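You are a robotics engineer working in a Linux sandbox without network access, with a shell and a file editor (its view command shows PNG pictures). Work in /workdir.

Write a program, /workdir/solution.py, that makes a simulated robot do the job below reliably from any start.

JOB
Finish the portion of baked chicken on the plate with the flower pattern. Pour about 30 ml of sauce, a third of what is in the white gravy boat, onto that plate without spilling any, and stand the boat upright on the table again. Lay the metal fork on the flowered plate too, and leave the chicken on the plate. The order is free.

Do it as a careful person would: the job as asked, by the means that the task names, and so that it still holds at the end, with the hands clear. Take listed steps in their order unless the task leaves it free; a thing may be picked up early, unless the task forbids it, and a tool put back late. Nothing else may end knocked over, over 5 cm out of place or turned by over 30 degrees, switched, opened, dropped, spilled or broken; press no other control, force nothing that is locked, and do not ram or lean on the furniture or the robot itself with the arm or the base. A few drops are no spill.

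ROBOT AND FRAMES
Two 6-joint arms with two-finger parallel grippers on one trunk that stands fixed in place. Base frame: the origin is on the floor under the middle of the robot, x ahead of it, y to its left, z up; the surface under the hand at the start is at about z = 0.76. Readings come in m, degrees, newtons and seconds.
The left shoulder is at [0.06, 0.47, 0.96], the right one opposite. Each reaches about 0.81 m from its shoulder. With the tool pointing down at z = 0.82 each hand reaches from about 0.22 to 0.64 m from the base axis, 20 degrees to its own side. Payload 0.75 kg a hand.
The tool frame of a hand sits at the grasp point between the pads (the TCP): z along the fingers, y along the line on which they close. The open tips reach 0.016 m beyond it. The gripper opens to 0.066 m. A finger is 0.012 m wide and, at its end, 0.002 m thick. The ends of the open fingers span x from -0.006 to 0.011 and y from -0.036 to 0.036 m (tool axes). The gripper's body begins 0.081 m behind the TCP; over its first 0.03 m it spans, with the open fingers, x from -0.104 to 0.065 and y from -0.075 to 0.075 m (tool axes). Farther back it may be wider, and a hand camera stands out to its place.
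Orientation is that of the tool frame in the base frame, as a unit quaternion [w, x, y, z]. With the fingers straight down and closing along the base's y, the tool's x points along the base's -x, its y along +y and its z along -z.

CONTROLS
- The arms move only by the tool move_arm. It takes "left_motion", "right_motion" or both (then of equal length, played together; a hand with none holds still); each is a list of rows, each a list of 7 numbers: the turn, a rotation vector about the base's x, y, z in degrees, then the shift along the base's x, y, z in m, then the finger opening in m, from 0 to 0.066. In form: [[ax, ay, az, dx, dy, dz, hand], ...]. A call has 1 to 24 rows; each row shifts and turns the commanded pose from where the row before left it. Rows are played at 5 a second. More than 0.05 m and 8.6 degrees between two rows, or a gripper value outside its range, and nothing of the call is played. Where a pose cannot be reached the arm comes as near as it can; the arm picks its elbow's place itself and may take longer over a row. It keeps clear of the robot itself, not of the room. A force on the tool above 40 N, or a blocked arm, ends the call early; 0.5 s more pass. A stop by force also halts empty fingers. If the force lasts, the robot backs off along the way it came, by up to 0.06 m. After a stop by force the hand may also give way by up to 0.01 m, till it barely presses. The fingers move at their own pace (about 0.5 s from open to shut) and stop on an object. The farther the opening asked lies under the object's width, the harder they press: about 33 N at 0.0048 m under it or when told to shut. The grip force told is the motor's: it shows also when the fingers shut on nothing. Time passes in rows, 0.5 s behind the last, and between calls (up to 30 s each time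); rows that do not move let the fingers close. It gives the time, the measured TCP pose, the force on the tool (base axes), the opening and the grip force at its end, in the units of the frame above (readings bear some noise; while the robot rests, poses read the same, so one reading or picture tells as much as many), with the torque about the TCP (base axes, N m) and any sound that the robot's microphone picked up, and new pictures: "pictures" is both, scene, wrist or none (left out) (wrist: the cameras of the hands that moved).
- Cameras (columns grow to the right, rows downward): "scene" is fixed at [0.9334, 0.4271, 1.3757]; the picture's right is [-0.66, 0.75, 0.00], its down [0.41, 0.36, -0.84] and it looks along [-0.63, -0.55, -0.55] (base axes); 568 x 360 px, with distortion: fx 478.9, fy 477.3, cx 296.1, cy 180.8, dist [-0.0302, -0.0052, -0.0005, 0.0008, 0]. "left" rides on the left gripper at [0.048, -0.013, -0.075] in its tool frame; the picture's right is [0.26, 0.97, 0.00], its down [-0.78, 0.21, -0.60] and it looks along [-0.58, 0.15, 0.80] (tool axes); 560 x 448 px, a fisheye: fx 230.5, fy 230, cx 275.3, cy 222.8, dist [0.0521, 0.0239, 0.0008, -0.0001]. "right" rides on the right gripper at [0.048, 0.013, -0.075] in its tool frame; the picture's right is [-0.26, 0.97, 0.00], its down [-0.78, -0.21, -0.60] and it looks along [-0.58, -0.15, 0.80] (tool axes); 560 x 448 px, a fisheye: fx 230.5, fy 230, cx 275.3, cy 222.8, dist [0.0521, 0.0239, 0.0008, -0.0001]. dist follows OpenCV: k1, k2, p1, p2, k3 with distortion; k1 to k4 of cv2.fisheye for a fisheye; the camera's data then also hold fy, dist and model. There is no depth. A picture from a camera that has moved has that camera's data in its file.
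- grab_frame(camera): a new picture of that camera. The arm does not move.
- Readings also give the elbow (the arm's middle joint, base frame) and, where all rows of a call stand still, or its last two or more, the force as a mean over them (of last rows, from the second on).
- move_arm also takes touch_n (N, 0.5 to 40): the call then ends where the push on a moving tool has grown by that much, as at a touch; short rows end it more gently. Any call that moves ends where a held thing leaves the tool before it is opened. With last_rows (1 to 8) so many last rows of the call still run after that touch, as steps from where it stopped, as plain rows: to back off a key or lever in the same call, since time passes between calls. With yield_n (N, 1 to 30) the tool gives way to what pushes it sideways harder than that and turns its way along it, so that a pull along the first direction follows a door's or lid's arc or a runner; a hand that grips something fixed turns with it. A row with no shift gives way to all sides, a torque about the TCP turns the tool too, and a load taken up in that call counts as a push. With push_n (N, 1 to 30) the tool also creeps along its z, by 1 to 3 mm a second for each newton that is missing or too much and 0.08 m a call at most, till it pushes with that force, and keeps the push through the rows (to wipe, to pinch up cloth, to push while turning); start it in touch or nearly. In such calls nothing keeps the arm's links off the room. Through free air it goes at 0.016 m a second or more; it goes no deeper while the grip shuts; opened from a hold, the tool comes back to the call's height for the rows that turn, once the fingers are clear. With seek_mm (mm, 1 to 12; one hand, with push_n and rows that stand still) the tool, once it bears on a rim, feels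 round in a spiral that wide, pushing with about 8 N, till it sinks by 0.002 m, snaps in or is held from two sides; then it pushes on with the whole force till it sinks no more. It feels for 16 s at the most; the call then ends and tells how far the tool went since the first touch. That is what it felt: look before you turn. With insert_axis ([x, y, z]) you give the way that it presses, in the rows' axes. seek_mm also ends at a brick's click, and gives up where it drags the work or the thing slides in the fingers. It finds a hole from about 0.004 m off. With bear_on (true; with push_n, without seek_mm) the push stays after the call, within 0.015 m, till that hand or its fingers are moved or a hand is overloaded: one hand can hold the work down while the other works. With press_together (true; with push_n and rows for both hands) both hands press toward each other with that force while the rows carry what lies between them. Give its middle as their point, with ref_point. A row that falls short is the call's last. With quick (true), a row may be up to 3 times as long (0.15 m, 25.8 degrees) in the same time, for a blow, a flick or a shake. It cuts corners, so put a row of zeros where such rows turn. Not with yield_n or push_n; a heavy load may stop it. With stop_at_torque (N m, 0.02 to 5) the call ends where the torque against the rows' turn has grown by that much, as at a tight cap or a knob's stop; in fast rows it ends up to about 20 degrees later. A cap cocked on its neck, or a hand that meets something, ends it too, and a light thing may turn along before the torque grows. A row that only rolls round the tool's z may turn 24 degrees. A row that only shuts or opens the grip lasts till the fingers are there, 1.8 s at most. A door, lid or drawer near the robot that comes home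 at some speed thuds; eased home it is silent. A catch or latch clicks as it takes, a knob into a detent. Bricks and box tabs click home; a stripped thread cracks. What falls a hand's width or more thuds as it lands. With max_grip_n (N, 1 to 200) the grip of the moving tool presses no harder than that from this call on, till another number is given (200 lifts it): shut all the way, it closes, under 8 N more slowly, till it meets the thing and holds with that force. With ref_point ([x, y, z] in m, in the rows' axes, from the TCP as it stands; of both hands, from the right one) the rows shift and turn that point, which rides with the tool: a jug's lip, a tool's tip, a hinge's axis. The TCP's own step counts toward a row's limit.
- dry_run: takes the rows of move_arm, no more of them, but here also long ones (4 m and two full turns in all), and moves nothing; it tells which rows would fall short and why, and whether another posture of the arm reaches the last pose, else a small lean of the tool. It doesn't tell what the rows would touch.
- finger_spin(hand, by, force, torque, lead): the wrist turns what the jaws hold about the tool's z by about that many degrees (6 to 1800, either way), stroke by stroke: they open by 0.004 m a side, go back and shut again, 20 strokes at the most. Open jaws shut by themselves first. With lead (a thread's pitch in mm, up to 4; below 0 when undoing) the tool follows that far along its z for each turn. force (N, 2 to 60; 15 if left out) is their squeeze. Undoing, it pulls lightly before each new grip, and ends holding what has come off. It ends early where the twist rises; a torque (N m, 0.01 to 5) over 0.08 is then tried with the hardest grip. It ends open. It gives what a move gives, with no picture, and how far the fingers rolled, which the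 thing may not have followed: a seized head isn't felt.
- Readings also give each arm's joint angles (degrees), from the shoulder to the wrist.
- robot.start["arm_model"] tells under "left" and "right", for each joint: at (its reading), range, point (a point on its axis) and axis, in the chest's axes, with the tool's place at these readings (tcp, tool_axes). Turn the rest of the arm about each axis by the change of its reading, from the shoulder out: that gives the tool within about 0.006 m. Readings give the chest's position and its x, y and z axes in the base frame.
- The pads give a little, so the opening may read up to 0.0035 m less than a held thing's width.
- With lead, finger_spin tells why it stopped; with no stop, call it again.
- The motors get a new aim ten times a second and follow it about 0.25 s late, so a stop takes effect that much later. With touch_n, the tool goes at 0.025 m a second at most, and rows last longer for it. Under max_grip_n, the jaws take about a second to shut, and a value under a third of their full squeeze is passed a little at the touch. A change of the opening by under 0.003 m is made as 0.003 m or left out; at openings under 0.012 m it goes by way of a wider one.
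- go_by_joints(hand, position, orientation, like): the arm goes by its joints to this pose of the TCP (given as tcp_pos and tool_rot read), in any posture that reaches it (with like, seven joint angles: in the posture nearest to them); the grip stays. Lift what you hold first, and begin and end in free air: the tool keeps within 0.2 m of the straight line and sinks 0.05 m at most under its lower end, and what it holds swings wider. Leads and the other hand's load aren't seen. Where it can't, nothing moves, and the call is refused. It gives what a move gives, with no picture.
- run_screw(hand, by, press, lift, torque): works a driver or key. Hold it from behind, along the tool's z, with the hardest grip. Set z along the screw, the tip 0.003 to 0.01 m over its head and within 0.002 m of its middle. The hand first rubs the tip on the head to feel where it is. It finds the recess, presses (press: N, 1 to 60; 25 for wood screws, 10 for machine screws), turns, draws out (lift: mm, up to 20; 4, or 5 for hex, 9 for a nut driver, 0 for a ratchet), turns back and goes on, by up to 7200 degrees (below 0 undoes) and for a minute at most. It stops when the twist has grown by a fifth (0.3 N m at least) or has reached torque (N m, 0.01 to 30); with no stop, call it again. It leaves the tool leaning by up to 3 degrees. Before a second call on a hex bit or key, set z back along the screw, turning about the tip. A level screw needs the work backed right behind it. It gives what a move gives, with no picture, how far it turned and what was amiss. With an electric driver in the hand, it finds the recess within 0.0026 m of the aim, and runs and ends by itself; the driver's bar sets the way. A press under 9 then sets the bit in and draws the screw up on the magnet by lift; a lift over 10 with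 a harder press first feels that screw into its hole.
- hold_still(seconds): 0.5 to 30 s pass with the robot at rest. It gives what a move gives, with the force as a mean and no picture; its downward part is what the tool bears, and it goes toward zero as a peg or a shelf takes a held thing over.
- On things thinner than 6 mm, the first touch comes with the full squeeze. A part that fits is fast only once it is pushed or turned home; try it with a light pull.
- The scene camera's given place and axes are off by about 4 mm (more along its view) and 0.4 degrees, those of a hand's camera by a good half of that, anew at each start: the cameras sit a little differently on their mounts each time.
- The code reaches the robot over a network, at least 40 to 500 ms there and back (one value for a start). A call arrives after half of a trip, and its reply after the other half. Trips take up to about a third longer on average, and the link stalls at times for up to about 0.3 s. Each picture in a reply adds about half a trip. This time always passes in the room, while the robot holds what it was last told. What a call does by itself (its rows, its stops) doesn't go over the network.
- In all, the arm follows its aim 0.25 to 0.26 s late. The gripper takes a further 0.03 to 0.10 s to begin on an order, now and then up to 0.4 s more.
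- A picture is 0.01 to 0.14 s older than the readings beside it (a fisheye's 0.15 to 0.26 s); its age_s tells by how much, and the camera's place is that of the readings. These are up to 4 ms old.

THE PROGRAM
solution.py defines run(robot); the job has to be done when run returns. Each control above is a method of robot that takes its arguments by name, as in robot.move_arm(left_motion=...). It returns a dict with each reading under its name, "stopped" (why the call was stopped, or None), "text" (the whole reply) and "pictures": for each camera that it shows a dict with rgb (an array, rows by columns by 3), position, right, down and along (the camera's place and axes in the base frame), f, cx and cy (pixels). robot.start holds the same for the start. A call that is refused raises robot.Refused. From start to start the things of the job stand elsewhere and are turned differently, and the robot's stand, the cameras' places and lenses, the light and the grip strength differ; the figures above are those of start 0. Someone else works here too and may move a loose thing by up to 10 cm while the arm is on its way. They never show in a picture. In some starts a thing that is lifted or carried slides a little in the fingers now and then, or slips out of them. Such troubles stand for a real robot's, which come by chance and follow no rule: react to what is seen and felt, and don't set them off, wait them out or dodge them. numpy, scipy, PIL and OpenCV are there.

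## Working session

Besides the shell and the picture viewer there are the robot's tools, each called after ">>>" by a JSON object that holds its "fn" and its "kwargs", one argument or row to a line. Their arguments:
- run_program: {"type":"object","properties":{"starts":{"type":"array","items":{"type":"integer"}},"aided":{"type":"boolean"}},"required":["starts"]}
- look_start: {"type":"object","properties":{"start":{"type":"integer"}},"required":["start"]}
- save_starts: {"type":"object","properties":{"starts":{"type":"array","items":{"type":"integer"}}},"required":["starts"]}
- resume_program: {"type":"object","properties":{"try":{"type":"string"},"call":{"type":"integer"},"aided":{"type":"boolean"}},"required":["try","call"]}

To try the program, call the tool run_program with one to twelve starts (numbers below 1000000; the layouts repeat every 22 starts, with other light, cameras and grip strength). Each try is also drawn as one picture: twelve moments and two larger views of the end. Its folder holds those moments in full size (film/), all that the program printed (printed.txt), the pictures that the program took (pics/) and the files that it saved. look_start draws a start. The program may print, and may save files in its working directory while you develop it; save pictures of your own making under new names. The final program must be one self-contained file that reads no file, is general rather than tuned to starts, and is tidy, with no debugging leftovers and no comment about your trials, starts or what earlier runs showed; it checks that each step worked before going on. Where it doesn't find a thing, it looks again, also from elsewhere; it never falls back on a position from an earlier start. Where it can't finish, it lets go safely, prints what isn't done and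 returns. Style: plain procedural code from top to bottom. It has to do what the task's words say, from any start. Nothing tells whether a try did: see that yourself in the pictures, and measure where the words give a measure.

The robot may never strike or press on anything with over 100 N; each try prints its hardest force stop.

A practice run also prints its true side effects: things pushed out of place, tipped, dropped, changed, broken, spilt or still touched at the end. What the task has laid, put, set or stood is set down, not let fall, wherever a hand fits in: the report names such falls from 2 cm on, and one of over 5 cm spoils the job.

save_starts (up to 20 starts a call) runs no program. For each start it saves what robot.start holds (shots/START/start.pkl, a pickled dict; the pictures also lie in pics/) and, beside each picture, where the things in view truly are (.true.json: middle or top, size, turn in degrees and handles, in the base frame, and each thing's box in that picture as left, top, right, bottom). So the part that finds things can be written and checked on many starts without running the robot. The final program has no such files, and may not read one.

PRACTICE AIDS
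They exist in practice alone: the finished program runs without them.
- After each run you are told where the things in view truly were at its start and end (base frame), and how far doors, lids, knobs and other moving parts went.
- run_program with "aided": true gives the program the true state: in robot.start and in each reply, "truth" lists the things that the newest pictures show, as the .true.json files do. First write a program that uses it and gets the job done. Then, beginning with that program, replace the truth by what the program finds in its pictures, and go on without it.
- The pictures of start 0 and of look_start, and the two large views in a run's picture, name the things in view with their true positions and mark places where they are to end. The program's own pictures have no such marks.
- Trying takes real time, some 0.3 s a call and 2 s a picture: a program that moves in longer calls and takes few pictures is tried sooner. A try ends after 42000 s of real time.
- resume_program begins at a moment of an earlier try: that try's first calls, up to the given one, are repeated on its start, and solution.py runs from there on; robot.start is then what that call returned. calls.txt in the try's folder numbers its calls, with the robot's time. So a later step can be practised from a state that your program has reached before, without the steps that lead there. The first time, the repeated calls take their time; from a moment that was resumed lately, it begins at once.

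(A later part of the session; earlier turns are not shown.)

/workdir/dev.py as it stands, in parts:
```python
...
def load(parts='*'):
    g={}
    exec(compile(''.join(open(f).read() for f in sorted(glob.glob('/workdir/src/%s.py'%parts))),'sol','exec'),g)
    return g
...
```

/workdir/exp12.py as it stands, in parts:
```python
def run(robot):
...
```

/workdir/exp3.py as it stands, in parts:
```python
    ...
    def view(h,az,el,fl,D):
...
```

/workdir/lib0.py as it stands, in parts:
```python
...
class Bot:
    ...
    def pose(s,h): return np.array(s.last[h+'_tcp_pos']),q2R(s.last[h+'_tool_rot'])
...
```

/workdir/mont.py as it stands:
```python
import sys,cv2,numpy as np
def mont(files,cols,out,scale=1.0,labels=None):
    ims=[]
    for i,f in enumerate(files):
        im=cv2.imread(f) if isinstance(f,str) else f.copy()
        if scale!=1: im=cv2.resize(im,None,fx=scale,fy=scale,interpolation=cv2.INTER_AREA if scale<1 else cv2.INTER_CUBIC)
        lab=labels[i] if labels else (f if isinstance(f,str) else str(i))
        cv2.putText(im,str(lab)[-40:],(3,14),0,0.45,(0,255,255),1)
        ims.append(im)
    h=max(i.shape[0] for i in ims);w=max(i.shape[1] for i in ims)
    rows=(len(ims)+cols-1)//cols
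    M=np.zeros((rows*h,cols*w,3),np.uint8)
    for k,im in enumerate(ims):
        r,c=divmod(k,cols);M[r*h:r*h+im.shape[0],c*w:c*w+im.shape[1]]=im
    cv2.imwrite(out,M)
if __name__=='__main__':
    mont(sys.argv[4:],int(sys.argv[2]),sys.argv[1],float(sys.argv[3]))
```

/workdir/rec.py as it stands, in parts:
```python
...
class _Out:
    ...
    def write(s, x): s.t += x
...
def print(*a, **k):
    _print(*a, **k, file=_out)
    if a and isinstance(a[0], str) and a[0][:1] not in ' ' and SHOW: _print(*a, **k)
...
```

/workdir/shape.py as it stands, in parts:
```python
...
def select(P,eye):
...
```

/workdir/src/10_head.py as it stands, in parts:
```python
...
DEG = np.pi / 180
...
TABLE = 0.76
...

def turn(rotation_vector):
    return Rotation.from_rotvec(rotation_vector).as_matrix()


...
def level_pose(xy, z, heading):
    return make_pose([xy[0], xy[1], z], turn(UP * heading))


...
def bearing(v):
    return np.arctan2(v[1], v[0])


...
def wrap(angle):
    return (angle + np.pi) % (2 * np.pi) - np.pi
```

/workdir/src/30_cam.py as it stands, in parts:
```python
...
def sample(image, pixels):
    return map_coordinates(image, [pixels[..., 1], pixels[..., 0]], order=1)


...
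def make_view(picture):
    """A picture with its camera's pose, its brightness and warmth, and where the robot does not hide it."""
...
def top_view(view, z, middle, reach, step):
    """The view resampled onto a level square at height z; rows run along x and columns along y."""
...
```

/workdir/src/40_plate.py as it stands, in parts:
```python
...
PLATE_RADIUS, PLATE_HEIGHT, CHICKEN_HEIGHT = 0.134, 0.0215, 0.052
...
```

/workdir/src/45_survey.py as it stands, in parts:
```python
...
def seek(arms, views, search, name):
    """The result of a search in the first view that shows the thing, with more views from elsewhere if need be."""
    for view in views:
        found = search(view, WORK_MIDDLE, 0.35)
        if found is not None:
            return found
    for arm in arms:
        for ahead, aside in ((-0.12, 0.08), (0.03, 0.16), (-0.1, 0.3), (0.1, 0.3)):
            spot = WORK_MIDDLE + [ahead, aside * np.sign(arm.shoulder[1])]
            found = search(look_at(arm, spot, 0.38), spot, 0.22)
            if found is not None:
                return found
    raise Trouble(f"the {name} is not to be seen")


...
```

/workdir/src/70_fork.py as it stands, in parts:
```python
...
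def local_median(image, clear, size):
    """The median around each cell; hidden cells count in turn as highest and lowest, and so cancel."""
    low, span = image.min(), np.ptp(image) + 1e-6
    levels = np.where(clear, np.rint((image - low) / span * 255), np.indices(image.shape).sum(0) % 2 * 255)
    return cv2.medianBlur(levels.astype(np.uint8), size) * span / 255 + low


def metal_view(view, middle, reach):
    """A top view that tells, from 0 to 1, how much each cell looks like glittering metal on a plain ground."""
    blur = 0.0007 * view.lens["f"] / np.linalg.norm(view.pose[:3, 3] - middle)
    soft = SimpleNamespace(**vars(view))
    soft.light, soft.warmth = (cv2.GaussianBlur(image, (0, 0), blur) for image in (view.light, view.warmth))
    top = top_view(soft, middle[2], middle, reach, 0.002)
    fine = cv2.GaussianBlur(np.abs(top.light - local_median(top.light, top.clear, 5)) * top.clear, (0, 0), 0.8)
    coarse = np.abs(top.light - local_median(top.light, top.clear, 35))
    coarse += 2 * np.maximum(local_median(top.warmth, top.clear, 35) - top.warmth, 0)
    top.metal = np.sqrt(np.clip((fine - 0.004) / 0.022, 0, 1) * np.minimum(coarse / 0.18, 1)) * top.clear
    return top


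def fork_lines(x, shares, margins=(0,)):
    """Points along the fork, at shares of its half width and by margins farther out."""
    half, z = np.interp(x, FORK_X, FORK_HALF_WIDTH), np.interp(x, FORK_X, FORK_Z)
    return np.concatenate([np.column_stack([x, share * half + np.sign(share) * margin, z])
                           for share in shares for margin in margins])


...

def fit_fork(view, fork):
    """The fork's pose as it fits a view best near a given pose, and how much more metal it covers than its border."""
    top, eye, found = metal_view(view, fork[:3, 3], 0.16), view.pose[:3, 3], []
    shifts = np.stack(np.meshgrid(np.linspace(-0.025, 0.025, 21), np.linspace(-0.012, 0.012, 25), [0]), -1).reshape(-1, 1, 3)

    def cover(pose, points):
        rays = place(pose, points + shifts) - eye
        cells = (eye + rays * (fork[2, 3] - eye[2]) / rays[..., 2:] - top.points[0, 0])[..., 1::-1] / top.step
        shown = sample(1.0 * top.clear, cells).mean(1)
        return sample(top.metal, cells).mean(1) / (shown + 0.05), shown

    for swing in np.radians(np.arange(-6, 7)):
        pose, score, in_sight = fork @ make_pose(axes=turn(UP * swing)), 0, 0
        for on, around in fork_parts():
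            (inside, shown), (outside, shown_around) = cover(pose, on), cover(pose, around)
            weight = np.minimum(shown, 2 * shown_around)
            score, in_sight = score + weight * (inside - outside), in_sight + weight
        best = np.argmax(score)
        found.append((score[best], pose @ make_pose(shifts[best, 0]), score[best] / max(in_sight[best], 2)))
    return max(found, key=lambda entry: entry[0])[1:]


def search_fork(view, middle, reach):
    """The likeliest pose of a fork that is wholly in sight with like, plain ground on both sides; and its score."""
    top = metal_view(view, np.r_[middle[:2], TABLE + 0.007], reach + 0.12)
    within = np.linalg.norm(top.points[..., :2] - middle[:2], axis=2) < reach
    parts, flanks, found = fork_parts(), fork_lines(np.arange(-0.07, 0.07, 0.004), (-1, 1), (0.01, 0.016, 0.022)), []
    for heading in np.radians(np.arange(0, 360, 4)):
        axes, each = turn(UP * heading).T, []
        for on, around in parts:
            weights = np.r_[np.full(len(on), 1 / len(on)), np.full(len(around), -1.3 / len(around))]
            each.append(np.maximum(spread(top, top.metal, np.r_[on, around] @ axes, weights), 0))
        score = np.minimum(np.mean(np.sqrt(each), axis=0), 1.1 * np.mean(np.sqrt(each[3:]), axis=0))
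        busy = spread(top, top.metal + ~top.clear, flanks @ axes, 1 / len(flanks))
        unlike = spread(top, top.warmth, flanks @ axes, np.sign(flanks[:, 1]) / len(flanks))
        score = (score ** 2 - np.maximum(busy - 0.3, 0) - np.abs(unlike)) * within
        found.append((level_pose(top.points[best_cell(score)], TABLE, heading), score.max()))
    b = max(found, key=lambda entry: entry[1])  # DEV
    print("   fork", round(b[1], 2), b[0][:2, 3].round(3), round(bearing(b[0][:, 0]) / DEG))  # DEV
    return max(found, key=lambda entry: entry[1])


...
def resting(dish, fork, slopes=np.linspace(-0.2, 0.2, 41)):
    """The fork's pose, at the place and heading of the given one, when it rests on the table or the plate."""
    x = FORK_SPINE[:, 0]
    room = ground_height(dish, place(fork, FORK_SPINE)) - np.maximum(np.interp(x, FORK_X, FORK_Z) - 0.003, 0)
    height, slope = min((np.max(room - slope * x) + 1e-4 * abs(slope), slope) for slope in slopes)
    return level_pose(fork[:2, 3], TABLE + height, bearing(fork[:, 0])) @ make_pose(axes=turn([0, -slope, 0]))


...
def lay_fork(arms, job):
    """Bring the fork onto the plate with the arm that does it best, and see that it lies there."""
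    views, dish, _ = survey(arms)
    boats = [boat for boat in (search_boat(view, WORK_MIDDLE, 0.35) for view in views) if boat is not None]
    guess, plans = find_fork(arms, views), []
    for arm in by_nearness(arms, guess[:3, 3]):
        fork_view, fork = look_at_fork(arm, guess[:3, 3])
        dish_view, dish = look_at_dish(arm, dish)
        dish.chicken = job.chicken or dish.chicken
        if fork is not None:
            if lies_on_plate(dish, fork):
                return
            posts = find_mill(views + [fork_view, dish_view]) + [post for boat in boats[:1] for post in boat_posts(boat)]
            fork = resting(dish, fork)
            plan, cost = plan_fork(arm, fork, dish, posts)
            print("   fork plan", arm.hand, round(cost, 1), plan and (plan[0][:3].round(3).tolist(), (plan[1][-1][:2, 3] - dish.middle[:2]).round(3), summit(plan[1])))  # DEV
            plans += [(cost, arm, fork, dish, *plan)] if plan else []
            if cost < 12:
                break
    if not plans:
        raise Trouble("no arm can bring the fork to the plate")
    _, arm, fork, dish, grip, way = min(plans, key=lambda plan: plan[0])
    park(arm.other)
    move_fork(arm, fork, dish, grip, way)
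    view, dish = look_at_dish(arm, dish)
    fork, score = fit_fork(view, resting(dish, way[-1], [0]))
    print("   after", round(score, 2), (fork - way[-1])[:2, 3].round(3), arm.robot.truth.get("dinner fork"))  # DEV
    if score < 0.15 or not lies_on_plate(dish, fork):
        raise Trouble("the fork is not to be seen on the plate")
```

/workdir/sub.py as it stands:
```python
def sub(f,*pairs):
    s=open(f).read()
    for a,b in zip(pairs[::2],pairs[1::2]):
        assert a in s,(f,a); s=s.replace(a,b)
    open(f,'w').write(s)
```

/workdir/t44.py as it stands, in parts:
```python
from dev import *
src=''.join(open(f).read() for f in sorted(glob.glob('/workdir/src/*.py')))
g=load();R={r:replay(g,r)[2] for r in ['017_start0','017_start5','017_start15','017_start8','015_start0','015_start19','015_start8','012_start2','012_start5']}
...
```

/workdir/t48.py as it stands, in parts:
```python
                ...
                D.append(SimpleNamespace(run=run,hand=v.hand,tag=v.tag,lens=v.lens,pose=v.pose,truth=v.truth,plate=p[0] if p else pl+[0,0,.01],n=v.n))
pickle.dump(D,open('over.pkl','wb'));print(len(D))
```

View /workdir/v/a.png

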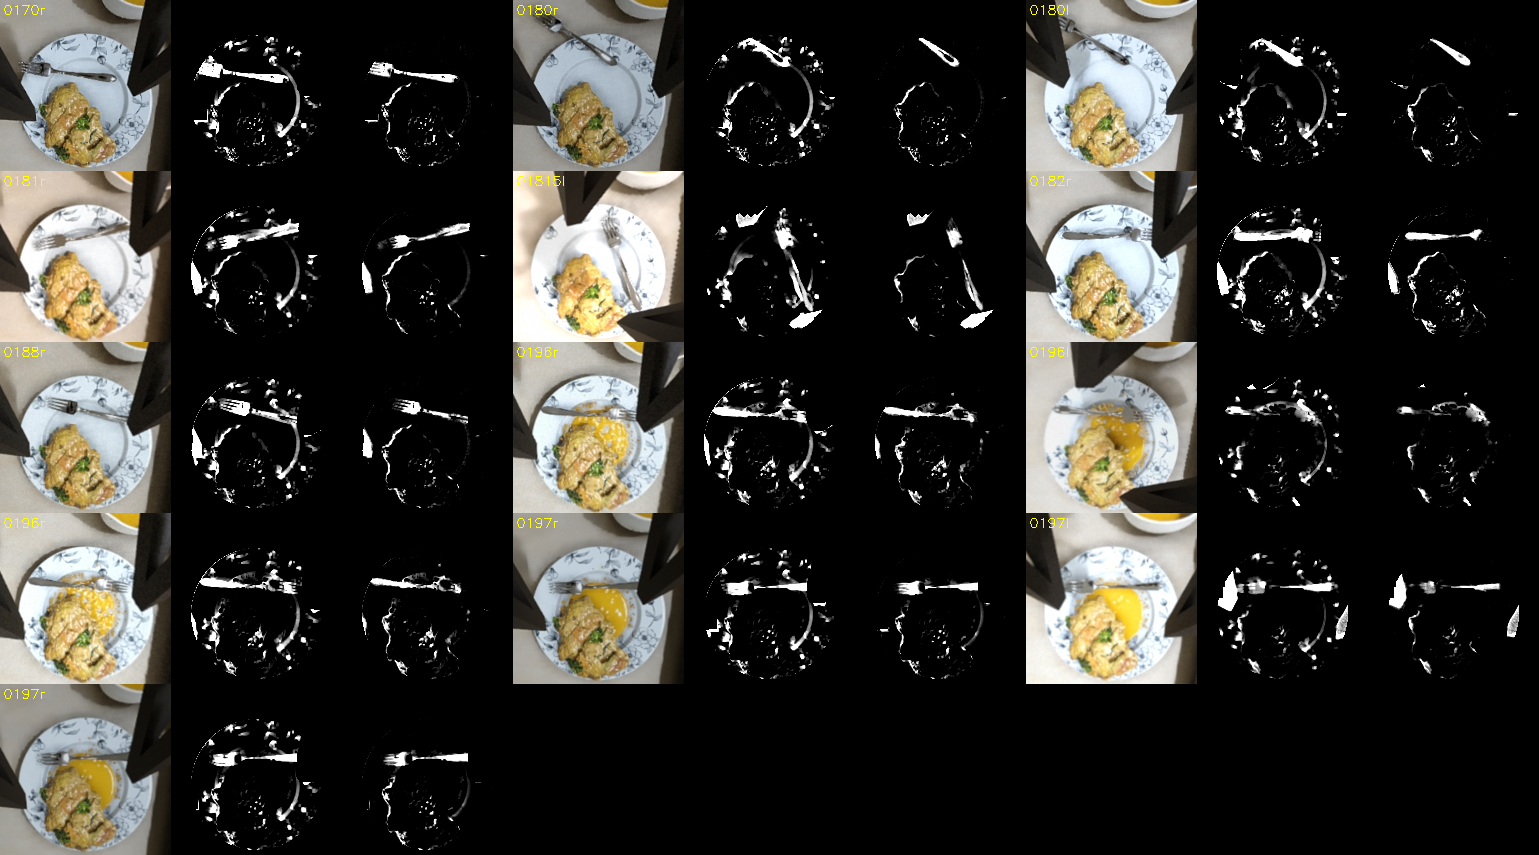

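```bash
cd /workdir && python3 - <<'EOF'
s=open('src/70_fork.py').read()
a=s.index('def metal_view');b=s.index('def fork_lines')
s=s[:a]+'''def metal_view(view, dish, middle, reach):
    """A top view that tells, from 0 to 1, how much each cell looks like metal.

    On the table metal glitters and is greyer than the ground. On the plate it is darker and warmer than the china
    and its blue pattern, and less yellow than the food.
    """
    eye, top = view.pose[:3, 3], top_view(view, middle[2], middle, reach, 0.002)
    blur = 0.0007 * view.lens["f"] / np.linalg.norm(eye - middle)
    light, warmth, red, yellow = (sample(cv2.GaussianBlur(image, (0, 0), blur), top.pixels)
                                  for image in (view.light, view.warmth, np.log(view.rgb[..., 0] + 12), view.sauce))
    at_rim = eye + (top.points - eye) * (eye[2] - dish.middle[2]) / (eye[2] - middle[2])
    beyond_rim = np.linalg.norm(at_rim - dish.middle, axis=2) - PLATE_RADIUS
    table, plate = top.clear & (beyond_rim > 0.006), top.clear & (beyond_rim < -0.006)

    fine = cv2.GaussianBlur(np.abs(light - local_median(light, table, 5)) * table, (0, 0), 0.8)
    coarse = np.abs(light - local_median(light, table, 35)) + 2 * np.maximum(local_median(warmth, table, 35) - warmth, 0)
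    glitter = np.sqrt(ramp(fine, 0.004, 0.026) * ramp(coarse, 0, 0.18))

    china = plate & (yellow < 0.3)
    dark = ramp(local_median(cv2.dilate(red, np.ones((3, 3))), china, 35) - red, 0.1, 0.35)
    tint = ramp(yellow - local_median(yellow, china, 35), -0.01, 0.07) * ramp(yellow, 0.45, 0.3)
    top.metal = np.select([table, plate, top.clear], [glitter, dark * tint, 0.15])
    top.warmth = np.where(table, warmth, np.median(warmth[top.clear]))
    return top


'''+s[b:]
s=s.replace('def fit_fork(view, fork):','def fit_fork(view, dish, fork, slack=0.025):').replace('metal_view(view, fork[:3, 3], 0.16)','metal_view(view, dish, fork[:3, 3], 0.16)')
s=s.replace('np.linspace(-0.025, 0.025, 21)','np.arange(-slack, slack + 0.001, 0.0025)')
s=s.replace('def search_fork(view, middle, reach):','def search_fork(view, dish, middle, reach):').replace('metal_view(view, np.r_[','metal_view(view, dish, np.r_[')
s=s.replace('TABLE + 0.007], reach + 0.12','TABLE + 0.012], reach + 0.12')
open('src/70_fork.py','w').write(s)
from sub import sub
sub('src/10_head.py','''def turn(rotation_vector):''','''def ramp(value, start, end):
    """Runs from 0 to 1 as the value runs from start to end."""
    return np.clip((value - start) / (end - start), 0, 1)


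def turn(rotation_vector):''')
EOF
cat > t43.py <<'EOF'
from dev import *
import sys
src=''.join(open(f).read() for f in sorted(glob.glob('/workdir/src/*.py'))).replace('print("   fork"','(""').replace("    return max(found, key=lambda entry: entry[1])\n","    return found\n")
g={};exec(src,g);globals().update(g)
D=pickle.load(open('over.pkl','rb'))
for d in D[int(sys.argv[1])::2]:
    v=make_view(d.lens);v.pose=d.pose;f=d.truth['dinner fork'];c=np.array(f['centre']);dish=SimpleNamespace(middle=d.plate)
    found=search_fork(v,dish,v.pose[:3,3],.2);F=level_pose(c,TABLE,f['yaw']*DEG)
    near=[x for x in found if np.linalg.norm((x[0][:3,3]-c)[:2])<.025 and abs(wrap(bearing(x[0][:,0])-f['yaw']*DEG))<.3];far=[x for x in found if not any(x is n for n in near)]
    b=max(far,key=lambda x:x[1]);n=max(near,key=lambda x:x[1]) if near else None;dist=np.linalg.norm((v.pose[:3,3]-c)[:2])
    ft=fit_fork(v,dish,resting(dish,F))
    if c[2]>.772 and dist<.2 or b[1]>.27 and (n is None or b[1]>n[1]-.05) or dist<.1 and (n is None or n[1]<.45) or c[2]<.772 and False:
        print(d.run[:3],d.run[9:],d.hand[0],d.n,'ON' if c[2]>.772 else '',round(dist,2),n and round(n[1],2),'| false',round(b[1],2),(b[0][:2,3]-c[:2]).round(2),round(wrap(bearing(b[0][:,0])-f['yaw']*DEG)/DEG),'fit',round(ft[1],2),((np.linalg.inv(F)@ft[0])[:2,3]*1000).round())
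EOF
(python3 t43.py 0 > /tmp/a.txt & python3 t43.py 1 > /tmp/b.txt; wait); sort /tmp/a.txt /tmp/b.txt
```

```text
015 8 l 32  0.23 None | false 0.27 [-0.21  0.03] 93 fit 0.73 [-8. -0.]
017 0 r 72 ON 0.03 0.67 | false 0.51 [-0.  0.] -178 fit 0.7 [ 0. -1.]
017 15 l 33  0.18 0.39 | false 0.34 [0.01 0.01] -176 fit 0.59 [-10.  -6.]
018 0 l 88 ON 0.16 0.1 | false 0.4 [-0.14 -0.1 ] -144 fit 0.28 [-0.  0.]
018 0 l 90 ON 0.13 0.18 | false 0.57 [0.02 0.02] 0 fit 0.62 [-25.   1.]
018 0 r 62 ON 0.19 0.5 | false 0.34 [-0.14 -0.11] -144 fit 0.57 [2. 0.]
018 0 r 66 ON 0.1 0.58 | false 0.39 [-0.  0.] -180 fit 0.63 [-2. -1.]
018 0 r 79 ON 0.2 0.51 | false 0.36 [-0.14 -0.13] -144 fit 0.59 [ 0. -1.]
018 1 r 83 ON 0.08 0.55 | false 0.51 [-0.  0.] 178 fit 0.6 [-2. -5.]
018 15 l 42  0.05 0.44 | false 0.36 [-0.    0.01] -176 fit 0.61 [-7. -6.]
018 15 l 70 ON 0.04 0.55 | false 0.43 [0.02 0.01] -179 fit 0.54 [-23.  -8.]
018 2 r 52  0.06 0.26 | false 0.23 [-0.01 -0.02] -179 fit 0.58 [-3.  9.]
018 2 r 77 ON 0.09 0.41 | false 0.42 [-0.01 -0.01] -174 fit 0.58 [-0.  8.]
018 8 r 35  0.04 0.42 | false 0.32 [-0.  0.] -179 fit 0.56 [ 5. -6.]
018 8 r 65 ON 0.06 0.52 | false 0.34 [-0.01 -0.  ] -180 fit 0.64 [-7. -7.]
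019 10 l 160  0.13 0.48 | false 0.44 [-0.01 -0.01] -179 fit 0.68 [13. 12.]
019 10 l 222  0.19 None | false 0.31 [0.11 0.05] 17 fit 0.28 [-10.   2.]
019 10 l 32  0.23 None | false 0.29 [0.14 0.07] 9 fit 0.07 [-26.  10.]
019 10 r 186  0.06 0.36 | false 0.35 [-0. -0.] 177 fit 0.61 [3. 5.]
019 6 l 185 ON 0.15 0.22 | false 0.25 [-0.01 -0.03] 2 fit 0.27 [-25.   1.]
019 6 r 180 ON 0.08 0.37 | false 0.36 [0.01 0.  ] -178 fit 0.45 [-17.  -2.]
019 6 r 190 ON 0.08 0.33 | false 0.38 [0.01 0.  ] -178 fit 0.42 [-20.  -3.]
019 7 l 186 ON 0.04 0.42 | false 0.36 [-0. -0.] 177 fit 0.44 [-15.  -2.]
019 7 r 153  0.06 0.57 | false 0.52 [-0.  0.] -176 fit 0.66 [ 3. -6.]
019 7 r 181 ON 0.05 0.63 | false 0.42 [-0.01  0.01] -179 fit 0.64 [-0. -9.]
019 7 r 191 ON 0.06 0.61 | false 0.43 [-0.01  0.01] -179 fit 0.62 [-2. -9.]
```

```bash
cd /workdir; wc -l src/*.py; cat mk.sh; cat src/10_head.py src/20_arm.py
```

```text
   81 src/10_head.py
  277 src/20_arm.py
   82 src/30_cam.py
   74 src/32_fit.py
   61 src/40_plate.py
   77 src/42_cal.py
   84 src/45_survey.py
   79 src/50_boat.py
   34 src/52_sauce.py
  249 src/60_pour.py
  295 src/70_fork.py
 1393 total
#!/bin/bash
# mk.sh expN.py : experiment build whose prints go to out.txt only
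(cat src/*.py "$@" rec.py) > solution.py; python3 -c "import solution"
"""Pour a third of the gravy boat's sauce onto the flowered plate and lay the fork on it.

Lengths are in metres and angles in radians unless a name says otherwise. A pose is a 4 x 4 matrix.
"""
from itertools import product
from types import SimpleNamespace

import cv2
import numpy as np
from scipy.interpolate import CubicSpline
from scipy.ndimage import gaussian_filter1d, map_coordinates, maximum_filter1d
from scipy.optimize import brentq, least_squares
from scipy.signal import fftconvolve
from scipy.spatial import KDTree
from scipy.spatial.transform import Rotation

DEG = np.pi / 180
UP = np.array([0.0, 0.0, 1.0])
TABLE = 0.76
WORK_MIDDLE = np.array([0.5, 0.0])


class Trouble(Exception):
    """A step could not be done."""


# ---------------------------------------------------------------- geometry

def unit(v):
    return v / np.linalg.norm(v, axis=-1, keepdims=True)


def ramp(value, start, end):
    """Runs from 0 to 1 as the value runs from start to end."""
    return np.clip((value - start) / (end - start), 0, 1)


def turn(rotation_vector):
    return Rotation.from_rotvec(rotation_vector).as_matrix()


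def turn_between(start, end):
    """Rotation vector that takes one pose's axes to the other's."""
    return Rotation.from_matrix(end[:3, :3] @ start[:3, :3].T).as_rotvec()


def make_pose(position=(0, 0, 0), axes=np.eye(3)):
    pose = np.eye(4)
    pose[:3, :3], pose[:3, 3] = axes, position
    return pose


def level_pose(xy, z, heading):
    return make_pose([xy[0], xy[1], z], turn(UP * heading))


def nudge(change):
    """Pose of a small turn (first three numbers) and shift (last three)."""
    return make_pose(change[3:], turn(change[:3]))


def shifted(pose, shift):
    return make_pose(shift) @ pose


def place(pose, points):
    return np.asarray(points) @ pose[:3, :3].T + pose[:3, 3]


def bearing(v):
    return np.arctan2(v[1], v[0])


def toward(angle):
    return np.stack([np.cos(angle), np.sin(angle), np.zeros_like(angle)], -1)


def wrap(angle):
    return (angle + np.pi) % (2 * np.pi) - np.pi


# ---------------------------------------------------------------- the arms

CLEAR_HEIGHT = TABLE + 0.23
OPEN = 0.066


def make_arm(robot, hand):
    """An arm's model and state. Its joints truly stand at their readings plus `offsets`."""
    model = robot.start["arm_model"][hand]
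    used = [j for j, (low, high) in enumerate(model["range"]) if high > low]
    chest = make_pose(robot.start["chest position"], np.transpose(robot.start["chest axes"]))
    arm = SimpleNamespace(
        robot=robot, hand=hand, used=used, reply=robot.start, gap=OPEN,
        axes=unit(np.array(model["axis"])[used]) @ chest[:3, :3].T, pivots=place(chest, model["point"])[used],
        home=np.radians(model["at"])[used], limits=np.radians(model["range"])[used],
        home_pose=chest @ make_pose(model["tcp"], turn(Rotation.from_matrix(model["tool_axes"]).inv().as_rotvec())),
        offsets=np.zeros(6), mount=np.zeros(6), calibrated=False, load=None)
    arm.shoulder = arm.pivots[1]
    arm.camera = np.linalg.inv(read_pose(arm)) @ picture_pose(robot.start["pictures"][hand])
    restart(arm)
    return arm


def make_arms(robot):
    left, right = (make_arm(robot, hand) for hand in ("left", "right"))
    left.other, right.other = right, left
    return [left, right]


def chain(arm, joints):
    """Tool pose, joint axes and joint pivots at these joint angles."""
    axes, pivots, total = [], [], np.eye(4)
    for rotation, axis, pivot in zip(turn(arm.axes * (joints - arm.home)[:, None]), arm.axes, arm.pivots):
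        axes.append(total[:3, :3] @ axis)
        pivots.append(place(total, pivot))
        total = total @ make_pose(pivot - rotation @ pivot, rotation)
    return total @ arm.home_pose, np.array(axes), np.array(pivots)


def solve_joints(arm, pose, joints):
    """Joint angles near the given ones that reach a pose, or None."""
    for _ in range(40):
        now, axes, pivots = chain(arm, joints)
        error = np.r_[0.3 * turn_between(now, pose), pose[:3, 3] - now[:3, 3]]
        if np.linalg.norm(error) < 1e-4:
            return wrap(joints)
        slopes = np.hstack([0.3 * axes, np.cross(axes, now[:3, 3] - pivots)])
        step = np.linalg.solve(slopes @ slopes.T + 1e-5 * np.eye(6), slopes @ error)
        joints = joints + step * min(1, 0.5 / np.abs(step).max())
    return None


def joint_room(arm, joints):
    """How far a posture is from the joints' ends and from a straight elbow or wrist; negative if there is none."""
    if joints is None:
        return -1.0
    read = joints - arm.offsets
    return min(np.min(read - arm.limits[:, 0]), np.min(arm.limits[:, 1] - read), read[2] - 30 * DEG, read[4] - 10 * DEG)


def read_joints(arm, reply):
    return np.radians(reply[arm.hand + "_joint angles"])[arm.used]


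def read_pose(arm):
    w, x, y, z = arm.reply[arm.hand + "_tool_rot"]
    return make_pose(arm.reply[arm.hand + "_tcp_pos"], Rotation.from_quat([x, y, z, w]).as_matrix())


def correction(arm, joints, offsets):
    """The motion that takes what is read at these joint readings to where it truly is."""
    return chain(arm, joints + offsets)[0] @ np.linalg.inv(chain(arm, joints)[0])


def hand_pose(arm):
    return correction(arm, read_joints(arm, arm.reply), arm.offsets) @ read_pose(arm)


def restart(arm):
    """Let the next motion begin from where the hand has got to."""
    arm.aim, arm.goal, arm.lead = read_pose(arm), hand_pose(arm), np.zeros(6)
    arm.joints = read_joints(arm, arm.reply) + arm.offsets


def restart_goal(arm):
    """Express the pose that was last commanded anew, after the offsets have changed."""
    arm.joints = solve_joints(arm, arm.aim, read_joints(arm, arm.reply)) + arm.offsets
    arm.goal = chain(arm, arm.joints)[0]


def play(arm, postures, gap=None, rest=1, **options):
    """Play one row for each posture, then `rest` still rows. Tells why the robot stopped early, if it did.

    The soft joints trail their command, so each commanded pose is put ahead by `arm.lead`.
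    """
    arm.gap = arm.gap if gap is None else gap
    rows = []
    for joints in postures:
        aim = chain(arm, joints - arm.offsets)[0]
        aim = make_pose(aim[:3, 3] + arm.lead[3:], turn(arm.lead[:3]) @ aim[:3, :3])
        step = np.r_[turn_between(arm.aim, aim) / DEG, aim[:3, 3] - arm.aim[:3, 3]]
        parts = int(max(np.linalg.norm(step[:3]) / 8, np.linalg.norm(step[3:]) / 0.045)) + 1
        rows += [[*(step / parts).tolist(), arm.gap]] * parts
        arm.aim, arm.joints, arm.goal = aim, joints, chain(arm, joints)[0]
    rows += [[0.0] * 6 + [arm.gap]] * rest
    for first in range(0, len(rows), 24):
        arm.reply = arm.robot.move_arm(**{arm.hand + "_motion": rows[first:first + 24]}, pictures="none", **options)
        if arm.reply["stopped"]:
            restart(arm)
            return arm.reply["stopped"]
    return None


def follow(arm, postures, gap=None):
    stopped = play(arm, postures, gap)
    if stopped:
        raise Trouble(f"the {arm.hand} arm was stopped: {stopped}")


def finger_gap(arm):
    return arm.reply[arm.hand + "_finger_gap"]


def squeeze(arm):
    play(arm, [], gap=0.0, rest=3)


def ease_grip(arm):
    """Slacken a full squeeze to about a quarter, so that what is held can turn between the fingers."""
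    if arm.gap == 0:
        play(arm, [], gap=finger_gap(arm) - 0.0012, rest=3)


def eased(count):
    """Shares of a way that start and end gently."""
    share = np.arange(1, count + 1) / count
    return share if count < 4 else (share + 3 * share ** 2 - 2 * share ** 3) / 2


def line_postures(arm, start, end, joints, speed=0.12, spin=30 * DEG, about=(0, 0, 0)):
    """Postures, five a second, that take the tool point `about` straight from one pose to another, or None."""
    rotation, first, last = turn_between(start, end), place(start, about), place(end, about)
    count = int(5 * max(np.linalg.norm(last - first) / speed, np.linalg.norm(rotation) / spin)) + 1
    postures = [joints]
    for share in eased(count):
        axes = turn(share * rotation) @ start[:3, :3]
        joints = solve_joints(arm, make_pose(first + share * (last - first) - axes @ about, axes), postures[-1])
        if joint_room(arm, joints) < 0 or np.abs(joints - postures[-1]).max() > 2:
            return None
        postures.append(joints)
    return postures[1:]


def move_through(arm, poses, gap=None, **pace):
    """Take the hand straight from pose to pose."""
    postures = [arm.joints]
    for start, end in zip([arm.goal] + poses, poses):
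        leg = line_postures(arm, start, end, postures[-1], **pace)
        if leg is None:
            raise Trouble(f"the {arm.hand} arm cannot reach where it has to go")
        postures += leg
    follow(arm, postures[1:], gap)


def move(arm, pose, gap=None, **pace):
    move_through(arm, [pose], gap, **pace)


def settle(arm, within=0.002, tries=3):
    """Work off what the hand trails its goal by."""
    for _ in range(tries):
        now = hand_pose(arm)
        error = np.r_[turn_between(now, arm.goal), arm.goal[:3, 3] - now[:3, 3]]
        if max(0.12 * np.linalg.norm(error[:3]), np.linalg.norm(error[3:])) < within:
            return
        arm.lead = np.clip(arm.lead + error, -np.repeat([0.15, 0.035], 3), np.repeat([0.15, 0.035], 3))
        follow(arm, [arm.joints])


def hand_balls(gap):
    """Balls that cover the hand, but for its finger ends: middles in the tool frame, and radii."""
    balls = [[x, y, -0.092, 0.017] for x in (-0.016, 0.016) for y in np.linspace(-0.062, 0.062, 5)]
    for side in (-1, 1):
        balls += [[0, side * (gap / 2 + 0.004), -0.015, 0.013], [0.003, side * (gap / 2 + 0.008), -0.05, 0.026]]
    balls += [[-0.08, 0, -0.108, 0.033], [-0.04, 0, -0.11, 0.025], [0.05, 0, -0.08, 0.02],
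              [0, 0, -0.14, 0.04], [0, 0, -0.2, 0.045]]
    return np.array(balls)[:, :3], np.array(balls)[:, 3]


def hand_clearance(pose, gap, posts):
    """The least distance of the hand from upright posts, each given by its x, y, radius and height."""
    middles, radii = hand_balls(gap)
    middles, posts = place(pose, middles)[:, None], np.reshape(posts, (-1, 4))
    beside = np.linalg.norm(middles[..., :2] - posts[:, :2], axis=2) - posts[:, 2]
    above = middles[..., 2] - TABLE - posts[:, 3]
    return np.min(np.hypot(np.maximum(beside, 0), np.maximum(above, 0)) - radii[:, None], initial=0.1)


def lowest_point(pose):
    middles, radii = hand_balls(OPEN)
    return min(np.min(place(pose, middles)[:, 2] - radii), pose[2, 3] - 0.03)


def raised(pose):
    """The pose lifted, if need be, till the hand is above everything on the table."""
    return shifted(pose, UP * max(0, CLEAR_HEIGHT - lowest_point(pose)))


def rise(arm):
    """Take the hand straight up, as far as it reaches, till it is above everything on the table."""
    way = raised(arm.goal)[:3, 3] - arm.goal[:3, 3]
    for share in (1, 0.8, 0.6, 0.4) if way[2] > 0.01 else ():
        if line_postures(arm, arm.goal, shifted(arm.goal, share * way), arm.joints):
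            return move(arm, shifted(arm.goal, share * way))


def travel(arm, pose, gap=OPEN):
    """Take the empty hand to a pose above the things on the table, turning each joint evenly."""
    rise(arm)
    end = solve_joints(arm, pose, arm.joints)
    if joint_room(arm, end) < 0:
        end = solve_joints(arm, pose, arm.home)
    if joint_room(arm, end) < 0:
        raise Trouble(f"the {arm.hand} arm cannot reach where it has to go")
    start, floor = arm.joints, min(lowest_point(arm.goal), lowest_point(pose), CLEAR_HEIGHT)
    count = int(max(np.max(np.abs(end - start) / np.radians([3, 3, 4, 6, 5, 6])),
                    np.linalg.norm(pose[:3, 3] - arm.goal[:3, 3]) / 0.03)) + 1
    postures = []
    for share in eased(count):
        joints = start + share * (end - start)
        between = chain(arm, joints)[0]
        lifted = solve_joints(arm, shifted(between, UP * max(0, floor - lowest_point(between))), joints)
        postures.append(joints if lifted is None else lifted)
    arm.lead = np.zeros(6)
    follow(arm, postures, gap)


def aimed_pose(target, azimuth, elevation, distance, roll=0.0):
    """A pose that points at a target from a direction; at no roll the hand's camera is on its upper side."""
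    z = -(toward(azimuth) * np.cos(elevation) + UP * np.sin(elevation))
    y = toward(azimuth + np.pi / 2)
    return make_pose(target - distance * z, np.column_stack([np.cross(y, z), y, z]) @ turn(UP * roll))


def park(arm):
    """Take the empty hand up and out of the way to its own side, from where its camera watches the table."""
    spot = np.array([arm.shoulder[0] + 0.31, arm.shoulder[1] * 0.8, CLEAR_HEIGHT + 0.08])
    pose = aimed_pose(spot, bearing(spot[:2] - WORK_MIDDLE), 55 * DEG, 0, np.pi)
    if not np.allclose(arm.goal, pose, atol=0.01):
        travel(arm, pose)


def strain(arm, poses, gap, posts):
    """A cost for taking the hand through poses that grows near the arm's limits and near posts."""
    joints, room = None, np.inf
    for pose in poses:
        before, joints = joints, solve_joints(arm, pose, arm.home if joints is None else joints)
        room = min(room, joint_room(arm, joints))
        if room < 3 * DEG or (before is not None and np.abs(joints - before).max() > 2):
            return np.inf
    clearance = min(hand_clearance(pose, gap, posts) for pose in poses)
    if clearance < 0.004:
        return np.inf
    return (max(0, 20 * DEG - room) / (8 * DEG)) ** 2 + (max(0, 0.03 - clearance) / 0.01) ** 2


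def cheapest(options, extra_cost):
    """Of options given with a first cost, the one whose sum with an extra cost is least; and that sum."""
    best, least = None, np.inf
    for cost, option in sorted(options, key=lambda entry: entry[0]):
        if cost < least:
            cost += extra_cost(option)
            if cost < least:
                best, least = option, cost
    return best, least
```

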